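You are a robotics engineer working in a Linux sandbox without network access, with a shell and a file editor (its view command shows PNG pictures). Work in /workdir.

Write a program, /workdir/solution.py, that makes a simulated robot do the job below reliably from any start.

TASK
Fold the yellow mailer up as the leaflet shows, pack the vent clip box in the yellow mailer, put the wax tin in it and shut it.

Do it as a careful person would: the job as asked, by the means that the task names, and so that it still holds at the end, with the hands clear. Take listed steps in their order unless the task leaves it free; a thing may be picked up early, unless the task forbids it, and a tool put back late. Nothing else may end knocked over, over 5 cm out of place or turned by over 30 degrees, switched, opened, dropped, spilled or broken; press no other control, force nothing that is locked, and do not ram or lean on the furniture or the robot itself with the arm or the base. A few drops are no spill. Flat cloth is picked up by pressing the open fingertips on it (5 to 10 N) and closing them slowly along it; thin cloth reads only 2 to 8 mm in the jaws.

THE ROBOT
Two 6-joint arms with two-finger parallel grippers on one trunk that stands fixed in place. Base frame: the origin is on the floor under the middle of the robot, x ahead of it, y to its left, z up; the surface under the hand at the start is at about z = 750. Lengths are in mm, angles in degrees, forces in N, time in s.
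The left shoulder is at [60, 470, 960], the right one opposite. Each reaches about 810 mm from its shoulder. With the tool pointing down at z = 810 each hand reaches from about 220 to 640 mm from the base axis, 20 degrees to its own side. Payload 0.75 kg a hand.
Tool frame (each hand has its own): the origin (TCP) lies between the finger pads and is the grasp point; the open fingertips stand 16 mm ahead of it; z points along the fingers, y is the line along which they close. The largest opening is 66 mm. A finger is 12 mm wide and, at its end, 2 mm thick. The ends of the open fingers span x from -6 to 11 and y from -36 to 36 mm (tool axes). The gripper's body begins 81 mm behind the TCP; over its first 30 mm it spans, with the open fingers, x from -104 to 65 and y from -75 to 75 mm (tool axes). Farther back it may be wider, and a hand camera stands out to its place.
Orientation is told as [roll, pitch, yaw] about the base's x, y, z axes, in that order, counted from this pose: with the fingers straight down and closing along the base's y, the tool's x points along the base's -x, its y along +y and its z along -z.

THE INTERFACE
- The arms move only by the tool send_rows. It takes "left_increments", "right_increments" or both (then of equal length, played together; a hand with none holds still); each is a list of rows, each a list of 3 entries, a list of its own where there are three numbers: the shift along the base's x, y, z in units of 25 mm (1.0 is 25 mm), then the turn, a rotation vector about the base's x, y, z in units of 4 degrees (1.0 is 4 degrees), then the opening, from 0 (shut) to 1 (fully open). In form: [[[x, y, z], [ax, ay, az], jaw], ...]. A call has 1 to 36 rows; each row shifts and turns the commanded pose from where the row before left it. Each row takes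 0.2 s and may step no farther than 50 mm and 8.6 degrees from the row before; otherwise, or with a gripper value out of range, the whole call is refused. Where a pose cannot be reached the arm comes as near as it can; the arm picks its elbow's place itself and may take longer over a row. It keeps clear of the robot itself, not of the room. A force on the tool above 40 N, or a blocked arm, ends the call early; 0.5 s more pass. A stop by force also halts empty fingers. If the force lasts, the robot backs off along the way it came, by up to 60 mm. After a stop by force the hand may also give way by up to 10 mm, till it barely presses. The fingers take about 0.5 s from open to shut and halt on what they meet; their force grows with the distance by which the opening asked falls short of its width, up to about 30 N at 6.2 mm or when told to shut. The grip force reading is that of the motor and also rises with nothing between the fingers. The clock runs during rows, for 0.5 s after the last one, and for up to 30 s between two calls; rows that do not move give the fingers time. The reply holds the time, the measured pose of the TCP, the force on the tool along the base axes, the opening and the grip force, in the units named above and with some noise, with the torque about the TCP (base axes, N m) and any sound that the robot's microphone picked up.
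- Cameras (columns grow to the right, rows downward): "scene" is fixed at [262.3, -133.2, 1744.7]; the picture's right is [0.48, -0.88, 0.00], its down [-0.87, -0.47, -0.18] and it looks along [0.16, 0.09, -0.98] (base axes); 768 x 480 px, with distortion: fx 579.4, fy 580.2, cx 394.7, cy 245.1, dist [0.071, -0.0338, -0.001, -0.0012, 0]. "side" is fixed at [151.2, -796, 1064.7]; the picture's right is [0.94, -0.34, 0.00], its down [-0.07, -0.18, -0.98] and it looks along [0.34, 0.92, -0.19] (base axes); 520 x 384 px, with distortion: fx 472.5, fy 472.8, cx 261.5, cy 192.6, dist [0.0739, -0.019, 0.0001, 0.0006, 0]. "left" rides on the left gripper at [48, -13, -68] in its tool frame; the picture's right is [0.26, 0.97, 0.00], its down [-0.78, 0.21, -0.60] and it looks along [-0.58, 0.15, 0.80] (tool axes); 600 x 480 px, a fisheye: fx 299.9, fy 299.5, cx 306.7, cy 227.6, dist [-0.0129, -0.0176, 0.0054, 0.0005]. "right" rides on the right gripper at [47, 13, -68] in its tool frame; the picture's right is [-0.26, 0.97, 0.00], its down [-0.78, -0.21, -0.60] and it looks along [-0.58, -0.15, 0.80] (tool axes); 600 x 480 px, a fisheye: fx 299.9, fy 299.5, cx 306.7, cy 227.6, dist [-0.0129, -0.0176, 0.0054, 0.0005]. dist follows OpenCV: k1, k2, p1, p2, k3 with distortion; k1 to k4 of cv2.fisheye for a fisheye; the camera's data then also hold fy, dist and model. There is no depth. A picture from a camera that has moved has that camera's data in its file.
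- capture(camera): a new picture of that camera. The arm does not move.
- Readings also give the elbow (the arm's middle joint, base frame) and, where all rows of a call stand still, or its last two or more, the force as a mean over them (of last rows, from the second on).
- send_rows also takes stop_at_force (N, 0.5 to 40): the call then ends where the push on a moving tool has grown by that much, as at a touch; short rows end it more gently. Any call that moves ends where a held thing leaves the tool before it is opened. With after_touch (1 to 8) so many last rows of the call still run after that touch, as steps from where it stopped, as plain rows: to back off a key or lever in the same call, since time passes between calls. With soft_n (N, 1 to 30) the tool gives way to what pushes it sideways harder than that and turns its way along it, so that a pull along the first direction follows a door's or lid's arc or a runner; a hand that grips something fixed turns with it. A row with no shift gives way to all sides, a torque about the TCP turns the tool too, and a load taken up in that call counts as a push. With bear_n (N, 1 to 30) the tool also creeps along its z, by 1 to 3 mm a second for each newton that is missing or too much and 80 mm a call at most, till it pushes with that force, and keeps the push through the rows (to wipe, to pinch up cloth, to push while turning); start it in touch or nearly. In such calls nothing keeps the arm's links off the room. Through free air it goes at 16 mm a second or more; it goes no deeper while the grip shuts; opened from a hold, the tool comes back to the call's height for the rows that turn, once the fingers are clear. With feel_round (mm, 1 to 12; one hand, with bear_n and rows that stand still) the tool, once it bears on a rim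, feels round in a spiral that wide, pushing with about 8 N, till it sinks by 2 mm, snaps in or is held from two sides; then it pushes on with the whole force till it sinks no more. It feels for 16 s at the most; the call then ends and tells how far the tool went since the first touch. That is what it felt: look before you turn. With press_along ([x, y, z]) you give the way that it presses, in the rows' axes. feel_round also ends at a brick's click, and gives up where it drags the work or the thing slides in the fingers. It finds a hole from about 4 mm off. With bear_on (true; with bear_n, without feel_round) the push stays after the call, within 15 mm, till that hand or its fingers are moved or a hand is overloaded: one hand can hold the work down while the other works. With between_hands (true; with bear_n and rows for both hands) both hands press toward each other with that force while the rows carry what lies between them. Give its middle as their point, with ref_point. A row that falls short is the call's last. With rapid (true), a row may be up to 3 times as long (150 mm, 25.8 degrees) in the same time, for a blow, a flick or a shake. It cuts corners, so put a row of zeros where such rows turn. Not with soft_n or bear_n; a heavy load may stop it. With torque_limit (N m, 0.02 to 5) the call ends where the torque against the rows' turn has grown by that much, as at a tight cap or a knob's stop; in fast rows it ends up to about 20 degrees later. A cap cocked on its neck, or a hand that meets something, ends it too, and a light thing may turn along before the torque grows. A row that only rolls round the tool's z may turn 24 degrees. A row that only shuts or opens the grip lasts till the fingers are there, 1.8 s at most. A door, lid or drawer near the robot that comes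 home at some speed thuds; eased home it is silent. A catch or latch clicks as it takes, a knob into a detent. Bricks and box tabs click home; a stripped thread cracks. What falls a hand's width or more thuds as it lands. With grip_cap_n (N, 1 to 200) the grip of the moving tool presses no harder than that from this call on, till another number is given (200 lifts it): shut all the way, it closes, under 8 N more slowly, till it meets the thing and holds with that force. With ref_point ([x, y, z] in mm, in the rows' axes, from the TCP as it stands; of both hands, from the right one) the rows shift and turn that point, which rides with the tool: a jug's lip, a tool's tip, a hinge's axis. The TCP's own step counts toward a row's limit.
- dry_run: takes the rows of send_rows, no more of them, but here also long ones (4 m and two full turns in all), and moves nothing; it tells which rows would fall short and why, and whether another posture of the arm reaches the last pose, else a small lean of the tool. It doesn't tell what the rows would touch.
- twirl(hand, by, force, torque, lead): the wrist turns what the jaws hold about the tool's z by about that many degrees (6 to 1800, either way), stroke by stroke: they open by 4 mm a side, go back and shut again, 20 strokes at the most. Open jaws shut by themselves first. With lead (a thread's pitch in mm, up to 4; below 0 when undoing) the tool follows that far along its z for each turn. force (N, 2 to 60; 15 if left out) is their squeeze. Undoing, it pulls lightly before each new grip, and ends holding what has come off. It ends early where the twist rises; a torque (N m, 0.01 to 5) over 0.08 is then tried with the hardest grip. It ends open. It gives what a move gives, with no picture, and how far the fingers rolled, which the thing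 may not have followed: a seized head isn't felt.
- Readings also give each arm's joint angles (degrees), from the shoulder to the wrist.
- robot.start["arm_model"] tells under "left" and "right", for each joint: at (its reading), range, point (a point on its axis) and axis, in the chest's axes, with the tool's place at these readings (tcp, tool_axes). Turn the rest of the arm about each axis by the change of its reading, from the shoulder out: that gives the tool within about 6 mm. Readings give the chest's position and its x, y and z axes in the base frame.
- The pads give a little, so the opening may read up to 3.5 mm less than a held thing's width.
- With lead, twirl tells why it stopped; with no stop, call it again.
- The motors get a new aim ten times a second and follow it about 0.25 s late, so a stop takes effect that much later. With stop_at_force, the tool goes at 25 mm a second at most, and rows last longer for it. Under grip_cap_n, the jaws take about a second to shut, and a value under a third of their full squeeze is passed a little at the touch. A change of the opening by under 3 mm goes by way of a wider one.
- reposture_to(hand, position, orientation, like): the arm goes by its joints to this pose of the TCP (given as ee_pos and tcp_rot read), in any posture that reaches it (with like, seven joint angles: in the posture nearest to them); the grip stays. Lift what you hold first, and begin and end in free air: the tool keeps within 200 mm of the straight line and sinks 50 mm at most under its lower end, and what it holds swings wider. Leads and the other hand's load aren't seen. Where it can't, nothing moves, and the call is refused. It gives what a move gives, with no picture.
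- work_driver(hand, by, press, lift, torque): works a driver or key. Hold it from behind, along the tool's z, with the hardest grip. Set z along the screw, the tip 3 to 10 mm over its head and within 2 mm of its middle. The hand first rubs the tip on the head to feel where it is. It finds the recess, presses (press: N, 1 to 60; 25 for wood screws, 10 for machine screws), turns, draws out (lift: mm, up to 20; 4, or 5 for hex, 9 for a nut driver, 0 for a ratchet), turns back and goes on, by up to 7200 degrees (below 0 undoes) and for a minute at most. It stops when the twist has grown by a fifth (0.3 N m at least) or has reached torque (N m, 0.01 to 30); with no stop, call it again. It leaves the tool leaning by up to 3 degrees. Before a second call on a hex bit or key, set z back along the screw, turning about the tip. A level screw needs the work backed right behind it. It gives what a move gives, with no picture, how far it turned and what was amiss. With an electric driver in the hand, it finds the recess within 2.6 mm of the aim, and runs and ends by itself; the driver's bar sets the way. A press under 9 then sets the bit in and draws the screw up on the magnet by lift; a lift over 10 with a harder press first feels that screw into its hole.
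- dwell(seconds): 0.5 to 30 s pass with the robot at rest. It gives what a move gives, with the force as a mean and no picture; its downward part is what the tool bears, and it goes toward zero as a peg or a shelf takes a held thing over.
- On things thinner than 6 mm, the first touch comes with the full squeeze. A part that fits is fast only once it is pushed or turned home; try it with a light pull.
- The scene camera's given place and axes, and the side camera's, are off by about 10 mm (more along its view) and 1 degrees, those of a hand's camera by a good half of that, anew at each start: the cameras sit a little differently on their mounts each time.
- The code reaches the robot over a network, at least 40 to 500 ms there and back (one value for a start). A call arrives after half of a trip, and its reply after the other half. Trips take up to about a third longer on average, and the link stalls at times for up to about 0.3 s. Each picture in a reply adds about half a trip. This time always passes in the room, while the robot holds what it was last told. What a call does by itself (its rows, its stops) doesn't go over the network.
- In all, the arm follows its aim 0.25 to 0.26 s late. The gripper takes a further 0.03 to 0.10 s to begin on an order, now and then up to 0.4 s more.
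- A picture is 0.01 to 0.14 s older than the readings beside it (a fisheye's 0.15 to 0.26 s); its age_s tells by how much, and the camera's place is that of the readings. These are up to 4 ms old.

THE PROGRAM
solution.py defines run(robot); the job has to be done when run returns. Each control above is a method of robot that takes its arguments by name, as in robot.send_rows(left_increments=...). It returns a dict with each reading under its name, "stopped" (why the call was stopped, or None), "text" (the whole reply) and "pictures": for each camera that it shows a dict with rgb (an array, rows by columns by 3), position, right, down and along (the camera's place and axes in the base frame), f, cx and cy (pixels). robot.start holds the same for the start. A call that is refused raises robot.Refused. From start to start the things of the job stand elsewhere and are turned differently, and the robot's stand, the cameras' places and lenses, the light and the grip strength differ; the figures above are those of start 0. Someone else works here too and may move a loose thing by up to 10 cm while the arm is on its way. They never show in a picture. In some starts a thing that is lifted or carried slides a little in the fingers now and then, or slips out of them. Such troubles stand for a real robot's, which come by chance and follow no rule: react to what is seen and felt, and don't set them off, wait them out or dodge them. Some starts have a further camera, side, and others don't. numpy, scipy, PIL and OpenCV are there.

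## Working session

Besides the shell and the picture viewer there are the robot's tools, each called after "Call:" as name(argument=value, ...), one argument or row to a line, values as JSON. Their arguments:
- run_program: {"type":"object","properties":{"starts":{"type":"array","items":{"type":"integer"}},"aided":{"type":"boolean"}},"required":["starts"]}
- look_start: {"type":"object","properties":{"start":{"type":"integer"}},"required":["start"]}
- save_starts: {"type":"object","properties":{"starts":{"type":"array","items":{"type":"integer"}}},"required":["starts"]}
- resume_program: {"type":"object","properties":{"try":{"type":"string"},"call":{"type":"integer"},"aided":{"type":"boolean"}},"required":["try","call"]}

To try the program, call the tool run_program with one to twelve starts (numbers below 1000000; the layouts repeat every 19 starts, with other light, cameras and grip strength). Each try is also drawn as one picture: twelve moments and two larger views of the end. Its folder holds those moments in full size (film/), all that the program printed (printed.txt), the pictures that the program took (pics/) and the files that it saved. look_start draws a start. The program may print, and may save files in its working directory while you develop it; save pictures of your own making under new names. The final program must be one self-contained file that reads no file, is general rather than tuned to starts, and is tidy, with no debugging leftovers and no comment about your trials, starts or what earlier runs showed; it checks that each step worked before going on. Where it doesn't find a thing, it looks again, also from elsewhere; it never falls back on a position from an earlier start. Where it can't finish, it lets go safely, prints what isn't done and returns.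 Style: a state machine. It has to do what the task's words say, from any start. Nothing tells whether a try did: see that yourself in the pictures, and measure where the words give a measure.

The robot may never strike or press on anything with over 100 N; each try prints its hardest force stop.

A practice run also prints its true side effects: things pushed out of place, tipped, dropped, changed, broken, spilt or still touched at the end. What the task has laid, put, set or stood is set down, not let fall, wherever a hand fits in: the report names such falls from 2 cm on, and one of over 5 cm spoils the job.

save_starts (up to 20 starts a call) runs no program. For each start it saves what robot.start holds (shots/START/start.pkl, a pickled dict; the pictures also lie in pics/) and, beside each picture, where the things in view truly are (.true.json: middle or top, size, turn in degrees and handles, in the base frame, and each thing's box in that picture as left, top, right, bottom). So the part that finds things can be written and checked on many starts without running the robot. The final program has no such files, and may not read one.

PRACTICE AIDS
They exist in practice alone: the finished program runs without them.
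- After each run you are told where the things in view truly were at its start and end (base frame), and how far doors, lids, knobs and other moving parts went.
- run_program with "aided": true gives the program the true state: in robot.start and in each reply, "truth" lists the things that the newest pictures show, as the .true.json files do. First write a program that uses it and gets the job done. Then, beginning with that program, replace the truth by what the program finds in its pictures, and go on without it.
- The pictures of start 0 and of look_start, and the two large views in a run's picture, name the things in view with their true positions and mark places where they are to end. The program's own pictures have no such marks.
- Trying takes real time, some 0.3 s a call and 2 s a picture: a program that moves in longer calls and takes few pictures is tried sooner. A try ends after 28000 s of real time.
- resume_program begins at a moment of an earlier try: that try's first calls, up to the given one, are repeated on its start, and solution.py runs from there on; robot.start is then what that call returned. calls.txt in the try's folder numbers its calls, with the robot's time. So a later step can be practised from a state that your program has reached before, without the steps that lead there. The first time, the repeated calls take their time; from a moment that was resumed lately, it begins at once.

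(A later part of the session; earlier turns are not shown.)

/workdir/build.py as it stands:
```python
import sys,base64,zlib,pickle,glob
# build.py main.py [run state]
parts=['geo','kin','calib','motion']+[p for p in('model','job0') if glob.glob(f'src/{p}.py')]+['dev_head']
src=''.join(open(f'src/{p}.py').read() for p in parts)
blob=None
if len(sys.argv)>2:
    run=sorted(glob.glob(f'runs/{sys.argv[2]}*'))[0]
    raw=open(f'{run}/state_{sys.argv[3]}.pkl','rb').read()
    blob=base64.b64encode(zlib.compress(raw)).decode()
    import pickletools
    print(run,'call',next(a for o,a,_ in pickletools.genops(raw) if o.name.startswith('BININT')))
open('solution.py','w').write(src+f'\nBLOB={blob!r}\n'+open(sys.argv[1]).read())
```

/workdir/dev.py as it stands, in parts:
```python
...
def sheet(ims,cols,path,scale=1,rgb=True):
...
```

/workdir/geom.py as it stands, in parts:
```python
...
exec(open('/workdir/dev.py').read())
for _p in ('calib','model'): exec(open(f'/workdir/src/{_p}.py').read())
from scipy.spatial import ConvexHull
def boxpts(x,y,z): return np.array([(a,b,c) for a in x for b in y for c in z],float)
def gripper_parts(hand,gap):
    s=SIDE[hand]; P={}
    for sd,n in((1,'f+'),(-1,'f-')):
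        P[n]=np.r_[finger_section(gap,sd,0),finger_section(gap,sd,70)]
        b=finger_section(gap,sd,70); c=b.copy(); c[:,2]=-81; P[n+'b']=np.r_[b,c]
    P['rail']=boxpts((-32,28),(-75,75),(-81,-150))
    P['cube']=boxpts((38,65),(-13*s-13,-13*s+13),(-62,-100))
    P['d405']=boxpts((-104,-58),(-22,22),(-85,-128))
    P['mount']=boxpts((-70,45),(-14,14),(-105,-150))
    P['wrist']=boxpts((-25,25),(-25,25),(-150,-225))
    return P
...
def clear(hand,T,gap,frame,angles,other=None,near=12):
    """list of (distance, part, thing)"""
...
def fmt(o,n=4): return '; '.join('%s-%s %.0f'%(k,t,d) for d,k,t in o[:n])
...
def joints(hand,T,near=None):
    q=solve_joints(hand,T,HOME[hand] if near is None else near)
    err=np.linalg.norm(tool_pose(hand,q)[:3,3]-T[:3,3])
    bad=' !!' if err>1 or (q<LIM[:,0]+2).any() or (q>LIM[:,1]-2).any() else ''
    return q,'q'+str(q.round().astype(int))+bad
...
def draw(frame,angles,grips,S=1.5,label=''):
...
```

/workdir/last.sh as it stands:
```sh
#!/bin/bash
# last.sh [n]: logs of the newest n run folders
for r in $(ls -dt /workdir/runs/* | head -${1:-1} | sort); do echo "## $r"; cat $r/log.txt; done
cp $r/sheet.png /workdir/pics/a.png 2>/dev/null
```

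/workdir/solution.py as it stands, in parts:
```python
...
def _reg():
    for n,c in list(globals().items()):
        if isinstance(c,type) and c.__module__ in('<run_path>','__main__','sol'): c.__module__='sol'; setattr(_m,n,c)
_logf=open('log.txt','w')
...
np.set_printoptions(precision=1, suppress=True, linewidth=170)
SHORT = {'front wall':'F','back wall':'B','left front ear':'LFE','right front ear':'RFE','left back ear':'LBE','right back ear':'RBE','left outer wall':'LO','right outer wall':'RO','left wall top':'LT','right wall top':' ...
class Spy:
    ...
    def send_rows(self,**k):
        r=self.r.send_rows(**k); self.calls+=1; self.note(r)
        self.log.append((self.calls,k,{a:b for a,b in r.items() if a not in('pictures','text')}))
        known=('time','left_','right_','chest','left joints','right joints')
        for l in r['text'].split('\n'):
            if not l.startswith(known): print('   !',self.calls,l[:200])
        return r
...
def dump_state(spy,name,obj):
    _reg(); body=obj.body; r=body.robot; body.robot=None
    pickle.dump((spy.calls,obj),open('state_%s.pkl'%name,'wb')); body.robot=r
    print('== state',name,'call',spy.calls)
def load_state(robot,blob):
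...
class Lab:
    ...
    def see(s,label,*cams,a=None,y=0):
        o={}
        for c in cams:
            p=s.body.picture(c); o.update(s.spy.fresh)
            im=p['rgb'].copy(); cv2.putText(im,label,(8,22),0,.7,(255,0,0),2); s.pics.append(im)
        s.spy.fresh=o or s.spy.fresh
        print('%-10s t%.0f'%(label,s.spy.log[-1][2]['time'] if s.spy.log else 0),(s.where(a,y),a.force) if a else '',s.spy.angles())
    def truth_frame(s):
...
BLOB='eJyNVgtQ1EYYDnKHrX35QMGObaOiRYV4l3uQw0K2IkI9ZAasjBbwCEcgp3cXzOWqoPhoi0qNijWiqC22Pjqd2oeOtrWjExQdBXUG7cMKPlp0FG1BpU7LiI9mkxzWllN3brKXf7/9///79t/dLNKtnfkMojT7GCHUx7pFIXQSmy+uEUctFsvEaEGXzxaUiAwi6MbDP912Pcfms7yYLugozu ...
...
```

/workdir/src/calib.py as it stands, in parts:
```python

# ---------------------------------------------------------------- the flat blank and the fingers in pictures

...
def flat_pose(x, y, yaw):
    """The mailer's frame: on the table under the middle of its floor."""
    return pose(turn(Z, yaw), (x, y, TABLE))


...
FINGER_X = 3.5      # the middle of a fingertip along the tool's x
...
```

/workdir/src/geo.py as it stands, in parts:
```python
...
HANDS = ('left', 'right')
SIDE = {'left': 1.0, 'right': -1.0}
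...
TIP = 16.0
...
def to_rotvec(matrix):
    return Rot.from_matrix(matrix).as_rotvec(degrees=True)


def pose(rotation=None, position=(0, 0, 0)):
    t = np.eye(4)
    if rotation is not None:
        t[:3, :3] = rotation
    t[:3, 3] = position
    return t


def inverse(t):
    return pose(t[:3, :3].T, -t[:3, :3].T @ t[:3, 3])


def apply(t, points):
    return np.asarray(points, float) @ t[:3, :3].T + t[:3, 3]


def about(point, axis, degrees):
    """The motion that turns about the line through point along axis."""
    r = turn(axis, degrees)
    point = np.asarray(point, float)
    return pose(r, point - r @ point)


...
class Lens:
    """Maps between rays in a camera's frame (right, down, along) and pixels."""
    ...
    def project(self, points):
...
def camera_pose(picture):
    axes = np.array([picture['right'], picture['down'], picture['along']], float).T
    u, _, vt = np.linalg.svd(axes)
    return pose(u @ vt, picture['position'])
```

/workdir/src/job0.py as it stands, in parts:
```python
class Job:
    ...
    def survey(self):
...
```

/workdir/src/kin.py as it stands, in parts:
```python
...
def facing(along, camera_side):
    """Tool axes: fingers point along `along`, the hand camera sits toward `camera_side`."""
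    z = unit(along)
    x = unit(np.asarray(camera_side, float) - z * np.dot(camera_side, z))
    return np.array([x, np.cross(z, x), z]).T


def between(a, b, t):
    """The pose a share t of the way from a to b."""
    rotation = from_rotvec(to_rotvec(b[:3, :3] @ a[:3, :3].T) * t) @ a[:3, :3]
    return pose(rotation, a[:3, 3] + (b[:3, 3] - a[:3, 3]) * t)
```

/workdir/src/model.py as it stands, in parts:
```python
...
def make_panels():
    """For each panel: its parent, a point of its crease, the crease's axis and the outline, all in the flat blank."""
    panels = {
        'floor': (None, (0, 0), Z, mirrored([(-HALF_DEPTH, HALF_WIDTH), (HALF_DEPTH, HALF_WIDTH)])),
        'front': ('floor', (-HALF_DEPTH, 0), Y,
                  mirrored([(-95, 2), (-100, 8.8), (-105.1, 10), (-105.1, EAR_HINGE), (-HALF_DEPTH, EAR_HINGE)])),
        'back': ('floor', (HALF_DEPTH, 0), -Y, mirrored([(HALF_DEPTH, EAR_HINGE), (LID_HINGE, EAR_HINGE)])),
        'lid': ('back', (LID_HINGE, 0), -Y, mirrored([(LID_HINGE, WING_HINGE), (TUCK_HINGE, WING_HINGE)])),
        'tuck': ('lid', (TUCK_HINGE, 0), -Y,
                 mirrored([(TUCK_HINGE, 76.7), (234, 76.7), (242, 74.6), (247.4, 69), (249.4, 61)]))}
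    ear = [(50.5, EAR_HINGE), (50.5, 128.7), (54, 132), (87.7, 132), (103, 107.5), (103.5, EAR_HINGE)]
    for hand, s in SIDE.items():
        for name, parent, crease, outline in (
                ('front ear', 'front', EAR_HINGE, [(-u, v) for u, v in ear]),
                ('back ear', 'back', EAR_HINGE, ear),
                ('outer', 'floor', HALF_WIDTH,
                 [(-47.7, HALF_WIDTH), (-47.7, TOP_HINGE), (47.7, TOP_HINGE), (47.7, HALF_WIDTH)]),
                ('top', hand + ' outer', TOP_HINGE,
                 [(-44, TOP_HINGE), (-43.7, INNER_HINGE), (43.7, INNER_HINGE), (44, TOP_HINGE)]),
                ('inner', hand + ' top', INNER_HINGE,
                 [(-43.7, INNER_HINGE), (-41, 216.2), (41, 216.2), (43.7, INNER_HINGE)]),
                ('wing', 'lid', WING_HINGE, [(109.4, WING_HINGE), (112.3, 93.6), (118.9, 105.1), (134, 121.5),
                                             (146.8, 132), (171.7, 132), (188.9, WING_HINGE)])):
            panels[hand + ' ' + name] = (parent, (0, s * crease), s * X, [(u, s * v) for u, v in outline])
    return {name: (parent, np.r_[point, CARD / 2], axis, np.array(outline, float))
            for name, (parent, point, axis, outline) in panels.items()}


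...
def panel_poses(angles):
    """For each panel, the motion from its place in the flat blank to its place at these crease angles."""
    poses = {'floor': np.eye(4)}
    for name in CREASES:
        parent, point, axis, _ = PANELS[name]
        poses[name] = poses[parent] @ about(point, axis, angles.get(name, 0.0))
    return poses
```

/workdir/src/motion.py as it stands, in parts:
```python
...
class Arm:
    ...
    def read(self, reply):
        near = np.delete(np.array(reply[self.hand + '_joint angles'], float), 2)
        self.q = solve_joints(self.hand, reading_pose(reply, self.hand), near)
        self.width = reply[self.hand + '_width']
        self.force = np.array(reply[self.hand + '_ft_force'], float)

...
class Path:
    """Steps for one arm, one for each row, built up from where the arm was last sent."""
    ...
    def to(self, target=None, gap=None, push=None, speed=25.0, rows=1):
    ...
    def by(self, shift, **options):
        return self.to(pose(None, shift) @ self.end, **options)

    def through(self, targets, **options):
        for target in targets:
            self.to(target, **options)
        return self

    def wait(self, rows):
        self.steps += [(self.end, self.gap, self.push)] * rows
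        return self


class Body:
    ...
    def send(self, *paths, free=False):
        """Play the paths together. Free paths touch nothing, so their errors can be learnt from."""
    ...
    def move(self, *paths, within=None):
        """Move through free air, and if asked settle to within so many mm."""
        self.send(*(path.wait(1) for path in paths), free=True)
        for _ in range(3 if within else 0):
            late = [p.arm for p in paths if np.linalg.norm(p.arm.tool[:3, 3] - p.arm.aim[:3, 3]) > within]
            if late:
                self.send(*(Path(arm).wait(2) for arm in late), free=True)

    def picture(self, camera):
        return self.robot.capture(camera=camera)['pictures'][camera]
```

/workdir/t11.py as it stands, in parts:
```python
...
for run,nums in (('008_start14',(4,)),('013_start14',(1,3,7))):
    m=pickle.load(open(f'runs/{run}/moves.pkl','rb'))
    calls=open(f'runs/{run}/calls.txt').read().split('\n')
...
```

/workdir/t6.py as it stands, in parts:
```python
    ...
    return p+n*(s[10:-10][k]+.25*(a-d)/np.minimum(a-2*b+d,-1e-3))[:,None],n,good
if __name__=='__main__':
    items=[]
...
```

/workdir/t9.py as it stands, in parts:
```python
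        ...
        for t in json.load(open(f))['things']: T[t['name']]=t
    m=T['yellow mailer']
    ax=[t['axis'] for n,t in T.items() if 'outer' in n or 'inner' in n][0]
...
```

```bash
cd /workdir && cat > src/dev_head.py <<'EOF'


# ---------------------------------------------------------------- dev helpers
import pickle, base64, zlib, time, sys, types
_m=types.ModuleType('sol'); sys.modules['sol']=_m
def _reg():
    for n,c in list(globals().items()):
        if isinstance(c,type) and c.__module__ in('<run_path>','__main__','sol'): c.__module__='sol'; setattr(_m,n,c)
_logf=open('log.txt','w')
_print=print
def print(*a,**k): _print(*a,**k,file=_logf,flush=True)
np.set_printoptions(precision=1, suppress=True, linewidth=170)
TNAME={'front wall':'front','back wall':'back','lid':'lid','tuck flap':'tuck'}
for _h in HANDS: TNAME.update({_h+' '+a:_h+' '+b for a,b in(('front ear','front ear'),('back ear','back ear'),('outer wall','outer'),('wall top','top'),('inner wall','inner'),('lid wing','wing'))})
SHORT={n:(''.join(w[0] for w in n.split()).upper() if n not in('lid','tuck') else n.upper()) for n in CREASES}
PIVOT={'front':(-46.5,0),'back':(46.5,0),'lid':(105.7,0),'tuck':(195.4,0)}
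for _h,_s in SIDE.items(): PIVOT.update({_h+' '+a:(u,_s*v) for a,u,v in(('front ear',-76.6,90),('back ear',76.7,90),('outer',0,93.2),('top',0,152.3),('inner',0,159.1),('wing',148.9,82))})
def truth_state(truth,fresh):
    ang={TNAME[n[14:]]:t['now'] for n,t in truth.items() if n[14:] in TNAME and n.startswith('yellow')}
    m=truth['yellow mailer']; P=panel_poses(ang); a=[];b=[]
    for n,t in fresh.items():
        if n[14:] in TNAME and n.startswith('yellow'):
            k=TNAME[n[14:]]; a.append(apply(P[PANELS[k][0]],np.r_[PIVOT[k],1.5])); b.append(t['pivot'])
    if 'yellow mailer' in fresh: a.append((0,0,1.5)); b.append(m['centre'])
    x0=np.array([m['centre'][0],m['centre'][1],m['yaw']+90.])
    if len(a)>2: x0=least_squares(lambda x:np.r_[(apply(flat_pose(*x),a)-b)[:,:2].ravel(),(x[2]-x0[2])*('yellow mailer' in fresh)],x0,loss='soft_l1').x
    return x0,ang
class Spy:
    def __init__(self, robot, calls=0, truth=None):
        self.r=robot; self.start=robot.start; self.Refused=robot.Refused; self.calls=calls; self.truth=truth or {}; self.log=[]; self.note(robot.start); self.shots=[]; self.body=None; self.t=0; self.label=''
    def note(self,r):
        self.last=r
        if 'time' in r: self.t=r['time']; self.fresh={}
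        for t in r.get('truth') or []: self.truth[t['name']]=t; self.fresh[t['name']]=t
    def send_rows(self,**k):
        r=self.r.send_rows(**k); self.calls+=1; self.note(r)
        self.log.append((self.calls,k,{a:b for a,b in r.items() if a not in('pictures','text')}))
        known=('time','left_','right_','chest','left joints','right joints','stops so far')
        for l in r['text'].split('\n'):
            if not l.startswith(known): print('   !',self.calls,l[:130])
        return r
    def capture(self,camera):
        r=self.r.capture(camera=camera); self.calls+=1; self.note(r)
        if self.body:
            p=dict(r['pictures'][camera]); p['rgb']=cv2.imencode('.png',p['rgb'])[1]
            self.shots.append(dict(call=self.calls,t=self.t,camera=camera,pic=p,label=self.label,truth=dict(self.truth),fresh=self.fresh,arms={h:(a.tool,a.width,a.mount) for h,a in self.body.arms.items()},scene=getattr(self.job,'scene',None),off=getattr(self.job,'off',None)))
        return r
    def dwell(self,**k):
        r=self.r.dwell(**k); self.calls+=1; self.note(r); return r
    def dry_run(self,**k):
        r=self.r.dry_run(**k); self.calls+=1; return r
    def angles(self):
        if 'yellow mailer' not in self.truth: return ''
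        x,ang=truth_state(self.truth,self.fresh); fr={TNAME.get(n[14:]) for n in self.fresh}
        return 'M%s t%s '%(x,self.truth['yellow mailer']['tilt'])+' '.join('%s%s %.0f'%(SHORT[n],'' if n in fr else '?',ang[n]) for n in CREASES if abs(ang.get(n,0))>=1.5)
def dump_state(spy,name,obj):
    _reg(); body=obj.body; r=body.robot; body.robot=None
    pickle.dump((spy.calls,obj,spy.truth),open('state_%s.pkl'%name,'wb')); body.robot=r
    print('== state',name,'call',spy.calls)
def load_state(robot,blob):
    _reg(); calls,obj,truth=pickle.loads(zlib.decompress(base64.b64decode(blob)))
    spy=Spy(robot,calls,truth); obj.body.robot=spy
    return spy,obj
class Lab:
    def __init__(s,robot):
        if BLOB: s.spy,s.job=load_state(robot,BLOB)
        else:
            s.spy=Spy(robot); s.job=Job(s.spy); s.job.survey(); s.job.body.picture('scene')
            x,_=truth_state(s.spy.truth,s.spy.fresh); s.job.off=s.job.frame@inverse(flat_pose(*x)); print('off',s.job.frame[:3,3]-flat_pose(*x)[:3,3],to_rotvec(s.job.off[:3,:3])); s.save('cal')
        s.body=s.job.body; s.L,s.R=s.job.left,s.job.right; s.pics=[]; s.spy.body=s.body; s.spy.job=s.job
    def save(s,name): dump_state(s.spy,name,s.job)
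    def tip(s,p,along,cam,y=0):
        return s.job.frame@pose(facing(along,cam),p)@pose(None,(-FINGER_X,-y,-TIP))
    def where(s,a,y=0): return apply(inverse(s.job.frame)@a.tool,(FINGER_X,y,TIP))
    def see(s,label,*cams,a=None,y=0):
        s.spy.label=label
        for c in cams:
            p=s.body.picture(c.rstrip('.'))
            if not c.endswith('.'):
                im=p['rgb'].copy(); im=im[:,84:684].copy() if c=='scene' else im; cv2.putText(im,label,(8,22),0,.8,(255,0,0),2); s.pics.append(im)
        print('%-10s t%.0f'%(label,s.spy.t),'%s F%s w%.0f'%(s.where(a,y),a.force.round().astype(int),a.width) if a else '',s.spy.angles())
    def sync(s,label,*cams,**k):
        s.see(label,*(cams or('scene.',)),**k)
        x,s.job.angles=truth_state(s.spy.truth,s.spy.fresh); s.job.frame=s.job.off@flat_pose(*x); return x
    def done(s,cols=4,h=320):
        ims=[cv2.resize(i,(int(h*1.25),h),interpolation=cv2.INTER_AREA) for i in s.pics]
        if ims:
            while len(ims)%cols and len(ims)>cols: ims.append(ims[0]*0)
            cv2.imwrite('sheet.png',np.vstack([np.hstack(ims[i:i+cols]) for i in range(0,len(ims),cols)])[...,::-1])
        pickle.dump(s.spy.log,open('moves.pkl','wb')); pickle.dump(s.spy.shots,open('shots.pkl','wb'))
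def run(robot):
    lab=Lab(robot)
    try: main(lab,lab.body,lab.L,lab.R)
    except Trouble as e: print('TROUBLE',e); lab.see('trouble',*[c for c in('side','scene','left','right') if c in lab.body.cameras])
    finally: lab.done()
EOF
python3 - <<'EOF'
s=open('/workdir/build.py').read()
s=s.replace("['geo','kin','calib','motion']+[p for p in('model','job0') if","['geo','kin','calib','model','motion']+[p for p in('job0',) if")
open('/workdir/build.py','w').write(s)
EOF
cat > exp11.py <<'EOF'
def sinus(t): return math.sin(math.radians(t))
def cosin(t): return math.cos(math.radians(t))
def main(lab,body,L,R):
    tip=lab.tip
    def hold(arm,u,v,z): return tip((u,arm.side*v,z),(0,-arm.side*.6,-1),(0,arm.side,0))
    for k in range(2):
        x=lab.sync('look')
        body.move(*(Path(a).to(hold(a,30,110,80)).to(hold(a,30,110,15)) for a in(L,R)),within=1.5)
        body.send(*(Path(a).to(hold(a,30,110,2),push=(0,0,-4),speed=4).wait(1) for a in(L,R)))
        lab.see('press','left','right','side',a=L); lab.see('press',a=R)
        f0=lab.job.frame; f1=lab.job.off@flat_pose(345,0,0)
        body.send(*(Path(a).through([between(f0,f1,t)@inverse(f0)@a.aim for t in np.linspace(0,1,12)[1:]],speed=8).wait(1) for a in(L,R)))
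        lab.see('dragged','scene',a=L)
        body.move(*(Path(a).by((0,0,20),push=(0,0,0),speed=5) for a in(L,R)))
    lab.sync('placed','scene'); lab.save('placed')
EOF
python3 build.py exp11.py
```

```text
(no output)
```

Call:
run_program(
  starts=[14],
  aided=true,
)

```text
start 14: the program ran to its end; ended at 94 s after 48 calls; force stops 0; side effects: none; picture: runs/017_start14/film.png
truly, at the start (base frame, mm): yellow mailer middle [370.0, 50.0, 751.0], turned -90.0 degrees; vent clip box middle [470.0, 282.0, 758.0], turned 16.0 degrees; yellow mailer inside top [374.0, 50.0, 753.0], turned -90.0 degrees; wax tin middle [354.0, -222.0, 758.0], turned -72.0 degrees; yellow mailer left inner wall middle [370.0, 238.0, 751.0], turned to -0.0 degrees (shut 90.0, open 0.0); yellow mailer left wall top middle [370.0, 206.0, 751.0], turned to -0.0 degrees (shut 90.0, open 0.0); yellow mailer left outer wall middle [370.0, 173.0, 751.0], turned to -0.0 degrees (shut 90.0, open 0.0); yellow mailer left front ear middle [296.0, 160.0, 751.0], turned to -0.0 degrees (shut 90.0, open 0.0); yellow mailer left back ear middle [445.0, 160.0, 751.0], turned to 0.0 degrees (shut 90.0, open 0.0); yellow mailer right front ear middle [296.0, -60.0, 751.0], turned to -0.0 degrees (shut 90.0, open 0.0); yellow mailer right outer wall middle [370.0, -73.0, 751.0], turned to -0.0 degrees (shut 90.0, open 0.0); yellow mailer right wall top middle [370.0, -106.0, 751.0], turned to -0.0 degrees (shut 90.0, open 0.0); pivot cap middle [315.0, 415.0, 756.0], turned -90.0 degrees; yellow mailer right inner wall middle [370.0, -138.0, 751.0], turned to -0.0 degrees (shut 90.0, open 0.0); yellow mailer front wall middle [294.0, 50.0, 751.0], turned to 0.0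 degrees (shut 90.0, open 0.0); yellow mailer left lid wing middle [520.0, 153.0, 751.0], turned to 0.0 degrees (shut 90.0, open 0.0)
truly, at the end (base frame, mm): yellow mailer middle [349.0, 3.0, 751.0], turned -90.0 degrees; vent clip box middle [470.0, 282.0, 758.0], turned 16.0 degrees; yellow mailer inside top [353.0, 3.0, 753.0], turned -90.0 degrees; wax tin middle [352.0, -242.0, 758.0], turned -63.0 degrees; yellow mailer left outer wall middle [349.0, 126.0, 752.0], turned to 0.0 degrees (shut 90.0, open 0.0); yellow mailer right outer wall middle [349.0, -120.0, 751.0], turned to 0.0 degrees (shut 90.0, open 0.0); yellow mailer left wall top middle [349.0, 159.0, 752.0], turned to 0.2 degrees (shut 90.0, open 0.0); yellow mailer right back ear middle [423.0, -107.0, 752.0], turned to 0.0 degrees (shut 90.0, open 0.0); yellow mailer right wall top middle [349.0, -153.0, 752.0], turned to 0.0 degrees (shut 90.0, open 0.0); yellow mailer left back ear middle [423.0, 113.0, 751.0], turned to -0.0 degrees (shut 90.0, open 0.0); yellow mailer right inner wall middle [349.0, -185.0, 752.0], turned to -0.0 degrees (shut 90.0, open 0.0); yellow mailer left inner wall middle [349.0, 191.0, 752.0], turned to -0.0 degrees (shut 90.0, open 0.0); yellow mailer left front ear middle [275.0, 113.0, 752.0], turned to 0.1 degrees (shut 90.0, open 0.0); yellow mailer right front ear middle [274.0, -107.0, 752.0], turned to 0.0 degrees (shut 90.0, open 0.0); yellow mailer right lid wing middle [499.0, -101.0, 752.0], turned to 0.0 degrees (shut 90.0, open 0.0); yellow mailer back wall middle [425.0, 3.0, 751.0], turned to 0.0 degrees (shut 90.0, open 0.0)
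truly, parts that move: yellow mailer left inner wall turns from 90 (shut) to 0 (open) degrees: -0 at the start, -0 to -0 on the way, -0 at the end; yellow mailer left wall top turns from 90 (shut) to 0 (open) degrees: -0 at the start, -0 to 0.2 on the way, 0.2 at the end; yellow mailer left outer wall turns from 90 (shut) to 0 (open) degrees: -0 at the start, -0 to -0 on the way, 0 at the end; yellow mailer left front ear turns from 90 (shut) to 0 (open) degrees: -0 at the start, -0 to 0.1 on the way, 0.1 at the end; yellow mailer left back ear turns from 90 (shut) to 0 (open) degrees: 0 at the start, -0.1 to 0 on the way, -0 at the end; yellow mailer right front ear turns from 90 (shut) to 0 (open) degrees: -0 at the start, -0 to -0 on the way, 0 at the end; yellow mailer right outer wall turns from 90 (shut) to 0 (open) degrees: -0 at the start, -0 to -0 on the way, 0 at the end; yellow mailer right wall top turns from 90 (shut) to 0 (open) degrees: -0 at the start, -0 to 0.1 on the way, 0 at the end
```

```bash
cd /workdir && ./last.sh
```

```text
## /workdir/runs/017_start14
blank [386.  36.   0.] 0.9726013541221619 342
fingers 0.9777777777777777 [ 47.7 -12.1 -69.8]
fingers 0.9638888888888889 [ 42.2  12.1 -57.5]
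[0.5 1.4 1.  0.6 1.  0.5] [369.2  51.2 750. ] [0.  0.  0.6]
left [-1.  -0.1 -0.1  1.4  1.8 -0. ] [ 47.4 -12.  -70. ]
right [ 1.1  0.   0.2 -2.1 -1.4 -2.8] [ 42.3  12.3 -57.4]
off [-0.8  1.   0. ] [0.  0.  0.6]
== state cal call 25
look       t54  M[370.1  50.2  -0.1] t0 
press      t71 [ 30.5 111.1   6. ] F[-7  6 12] w66 M[370.6  50.6  -0.2] t0 
press      t71 [  32.  -110.6    5.7] F[-9 -9 15] w66 M[370.6  50.6  -0.2] t0 
dragged    t76 [16.4 69.   6.1] F[-3  9 11] w66 M[355.7   9.5  -1.1] t0 
look       t79  M[353.    7.4  -0.7] t0 
press      t85 [ 28.7 110.5   5.8] F[-5  6 15] w66 M[353.6   7.7  -0.5] t0 
press      t85 [  30.2 -109.8    5.4] F[-8 -9 16] w66 M[353.6   7.7  -0.5] t0 
dragged    t90 [ 25.8 106.6   6.4] F[ 7 -2  1] w66 M[351.1   3.9  -0.4] t0 
placed     t93  M[348.9   2.9  -0. ] t0 
== state placed call 48
```

View /workdir/pics/a.png

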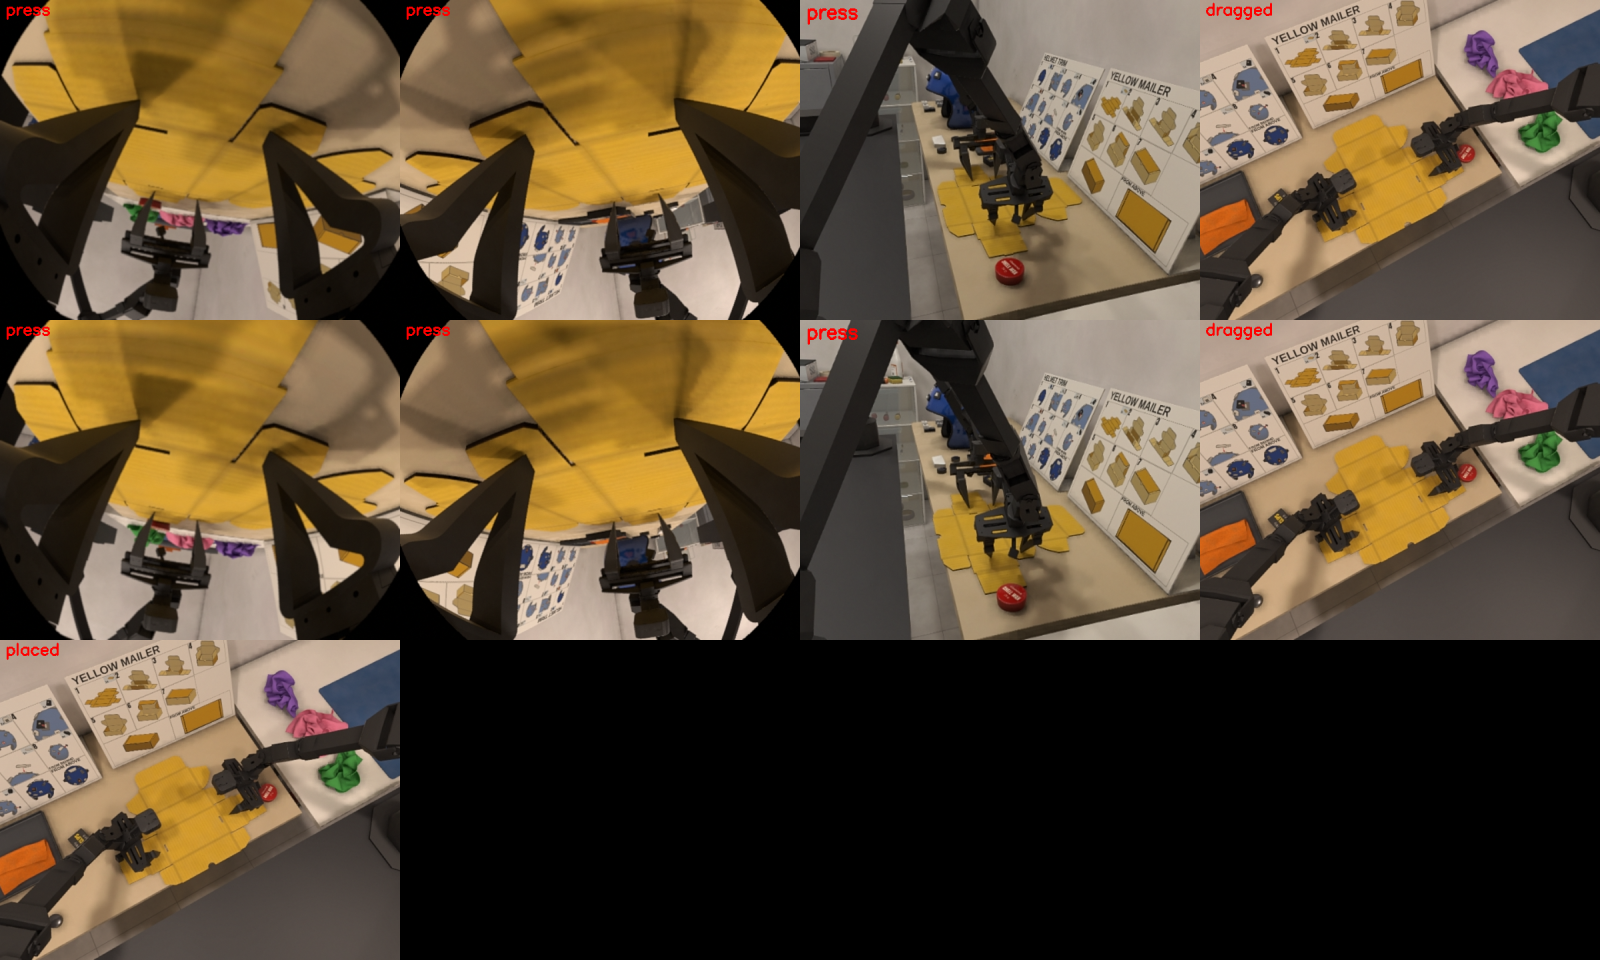

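```bash
cd /workdir && cat >> geom.py <<'EOF'
def load_shots(run):
    S=pickle.load(open(sorted(glob.glob(f'/workdir/runs/{run}*'))[0]+'/shots.pkl','rb'))
    for s in S: s['pic']['rgb']=cv2.imdecode(s['pic']['rgb'],1)
    return S
def shot_camera(s):
    c=s['camera']
    return s['scene'] if c=='scene' else camera_pose(s['pic']) if c=='side' else s['arms'][c][0]@s['arms'][c][2]
EOF
cat > t11.py <<'EOF'
exec(open('geom.py').read())
S=load_shots('017'); ims=[]
for s,hand in ((S[1],'right'),(S[3],'right'),(S[4],'right')):
    k=3; im=cv2.resize((255*(s['pic']['rgb']/255.)**.6).astype(np.uint8),None,fx=k,fy=k,interpolation=cv2.INTER_CUBIC); raw=im.copy()
    T,w,_=s['arms'][hand]; L=Lens(s['pic']); C=inverse(shot_camera(s))
    for n,p in gripper_parts(hand,w).items():
        px=(L.project(apply(C@T,p))+.5)*k
        cv2.polylines(im,[cv2.convexHull(px.astype(np.int32))],True,(255,0,0),1,cv2.LINE_AA)
    c=((L.project(apply(C@T,(0,0,-90)))+.5)*k).astype(int); c=np.clip(c,270,np.array(im.shape[1::-1])-270)
    ims+= [im[c[1]-270:c[1]+270,c[0]-270:c[0]+270]]
sheet(ims,3,'pics/a.png')
EOF
python3 t11.py
```

```text
(no output)
```

View /workdir/pics/a.png

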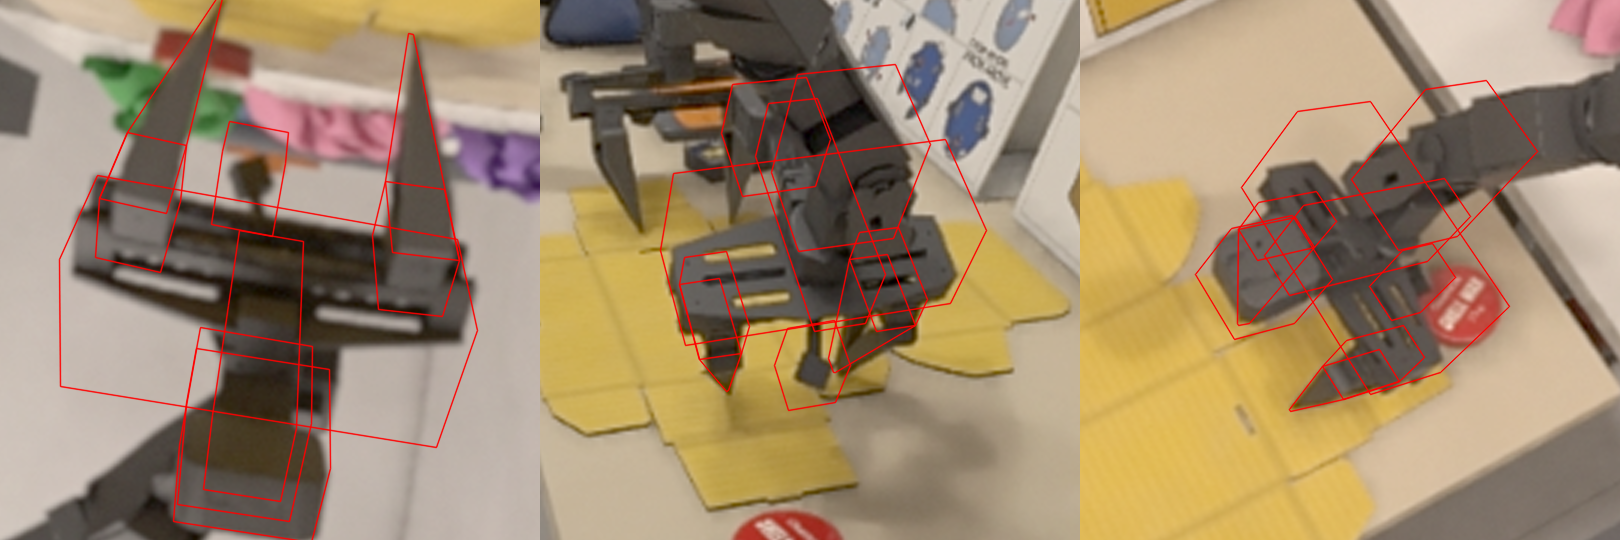

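```bash
cd /workdir && python3 - <<'EOF'
s=open('geom.py').read()
s=s.replace("P['rail']=boxpts((-32,28),(-75,75),(-81,-150))","P['rail']=np.r_[boxpts((-22,22),(-75,75),(-81,-102)),boxpts((-38,38),(-25,25),(-81,-102))]; P['motor']=boxpts((-26,26),(-28,28),(-100,-150))")
s=s.replace("boxpts((38,65),(-13*s-13,-13*s+13),(-62,-100))","boxpts((42,65),(-13*s-11,-13*s+11),(-65,-92))")
s=s.replace("boxpts((-70,45),(-14,14),(-105,-150))","boxpts((-70,0),(-14,14),(-105,-140))")
s=s.replace("for _p in ('calib','model')","for _p in ('calib','model','moves')")
s+='''
def check(label,frame,angles,grips,near=None,n=4,lim=12):
    """grips: {hand:(local pose, gap)}"""
    near=near if near is not None else {}
    W={h:(frame@T,g) for h,(T,g) in grips.items()}
    for k,(h,(T,g)) in enumerate(W.items()):
        o=[(oh,)+W[oh] for oh in W if oh!=h]
        near[h],txt=joints(h,T,near.get(h))
        print('%-9s %s %s | %s'%(label,h[0],txt,fmt(clear(h,T,g,frame,angles,o[0] if o and k==0 else None,lim),n)))
    return draw(frame,angles,[(h,T,g) for h,(T,g) in W.items()],label=label)
'''
open('geom.py','w').write(s)
s=open('build.py').read()
s=s.replace("'model','motion'","'model','moves','motion'")
open('build.py','w').write(s)
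EOF
cat > src/moves.py <<'EOF'


# ---------------------------------------------------------------- tool poses in the mailer's frame

MIRROR = np.diag([1.0, -1.0, 1.0, 1.0])


def sin(degrees):
    return math.sin(math.radians(degrees))


def cos(degrees):
    return math.cos(math.radians(degrees))


def leaning(tilt, toward=0.0):
    """The way from the fingertips to the wrist: tilt off upright, toward 0 = to the right, 90 = away from the robot."""
    return np.array([sin(tilt) * sin(toward), -sin(tilt) * cos(toward), cos(tilt)])


def tip_at(point, shaft, camera_side, y=0.0):
    """The right hand's pose with the point y of the line between its fingertips at this place."""
    return pose(facing(-np.asarray(shaft, float), camera_side), point) @ pose(None, (-FINGER_X, -y, -TIP))


def for_side(side, local):
    """A pose written for the right hand, for the hand on this side."""
    return local if side < 0 else MIRROR @ local @ MIRROR


def pressing(u, v, z, tilt, toward):
    """Both fingertips level at height z, the hand leaning outward."""
    shaft = leaning(tilt, toward)
    return tip_at((u, v, z + 5 * sin(tilt)), shaft, shaft * (1, 1, 0))
EOF
cat > d1.py <<'EOF'
exec(open('geom.py').read())
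F=flat_pose(340,0,0); ims=[]; N={}
def lifter(u,z,lean,v=-35,side=8): return tip_at((u,v,z),(-math.tan(math.radians(lean)),-math.tan(math.radians(side)),1),-Y,33)
H2=for_side(1,pressing(15,-45,3,40,10))
def arc(t,r,off=2): return (-46.5-r*cos(t)-off*sin(t),1.5+r*sin(t)-off*cos(t))
for lab,t,(u,z),lean in (('down',0,(-110,-8),15),('in',0,(-98,-8),15),('20',20,(-94,12),20),('45',45,arc(45,48),25),('80',80,arc(80,46),20)):
    ims.append(check(lab,F,{'front':t},{'right':(lifter(u,z,lean,side=20 if t>10 else 8),66),'left':(H2,50)},N))
H1=for_side(1,pressing(78,-25,3,35,30))
for lab,b in (('B0',0),('B30',30),('B65',65)):
    Fb=F@about((46.5,0,0),Y,b); u,z=arc(48,25); p=apply(about((46.5,0,0),Y,b),(u,0,z))
    ims.append(check(lab,Fb,{'front':48,'back':b},{'right':(inverse(Fb)@F@lifter(p[0],p[2],35-b/4,side=20),66),'left':(inverse(Fb)@F@H1,45)},N))
sheet([ims[i] for i in(1,4,7)],1,'pics/a.png')
EOF
python3 d1.py
```

```text
down      r q[ 70  35 100 -20  34  -5] | rail-stand -7; f--front[-49 -42] 4; f--floor[-46 -43] 5; f+b-stand 5
down      l q[  42   40  100 -113  -36   68] | f--floor[-8 53] -0; f+-floor[40 45] -0; f+-back[46 47] 2; f+-table 3
in        r q[ 69  36  98 -20  34  -7] | f+-front[-105  -42] -3; rail-stand 3; f--floor[-38 -41] 4; f+-table 8
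in        l q[  42   40  100 -113  -36   68] | f--floor[-8 53] -0; f+-floor[40 45] -0; f+-back[46 47] 2; f+-table 3
20        r q[ 68  29 110 -34  19   5] | f+-front[-105  -42] -4; rail-stand 3; f+-table 10
20        l q[  42   40  100 -113  -36   68] | f--floor[-8 53] -0; f+-floor[40 45] -0; f+-back[46 47] 2; f+-table 3
45        r q[ 69  27 109 -43  23  12] | f+-front[-105  -32] -3; rail-stand 11
45        l q[  42   40  100 -113  -36   68] | f--floor[-8 53] -0; f+-floor[40 45] -0; f+-back[46 47] 2; f+-table 3
80        r q[ 63  27 105 -21  24 -12] | f+-front[-91 -36] -0
80        l q[  42   40  100 -113  -36   68] | f--floor[-8 53] -0; f+-floor[40 45] -0; f+-back[46 47] 2; f+-table 3
B0        r q[ 72  31 110 -69  28  37] | f+-front[-105  -29] -1; rail-stand 4
B0        l q[  39   55   65 -140  -61   78] | f+-back[98 18] -0; f--back[60 40] -0; f+-lid[106  17] 2; f+-table 3
B30       r q[ 65  24 105 -36  27   0] | f+-front[-69 -40] -0
B30       l q[  39   55   65 -140  -61   78] | f+-back[100  16] 0; f--back[60 40] 0; f+-lid[106  17] 2; f+-table 3
B65       r q[ 55  26  92  -6  36 -35] | f+-front[-71 -38] -0
B65       l q[  39   55   65 -140  -61   78] | f+-back[100  16] 0; f--back[58 40] 1; f+-table 3; f--table 3
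```

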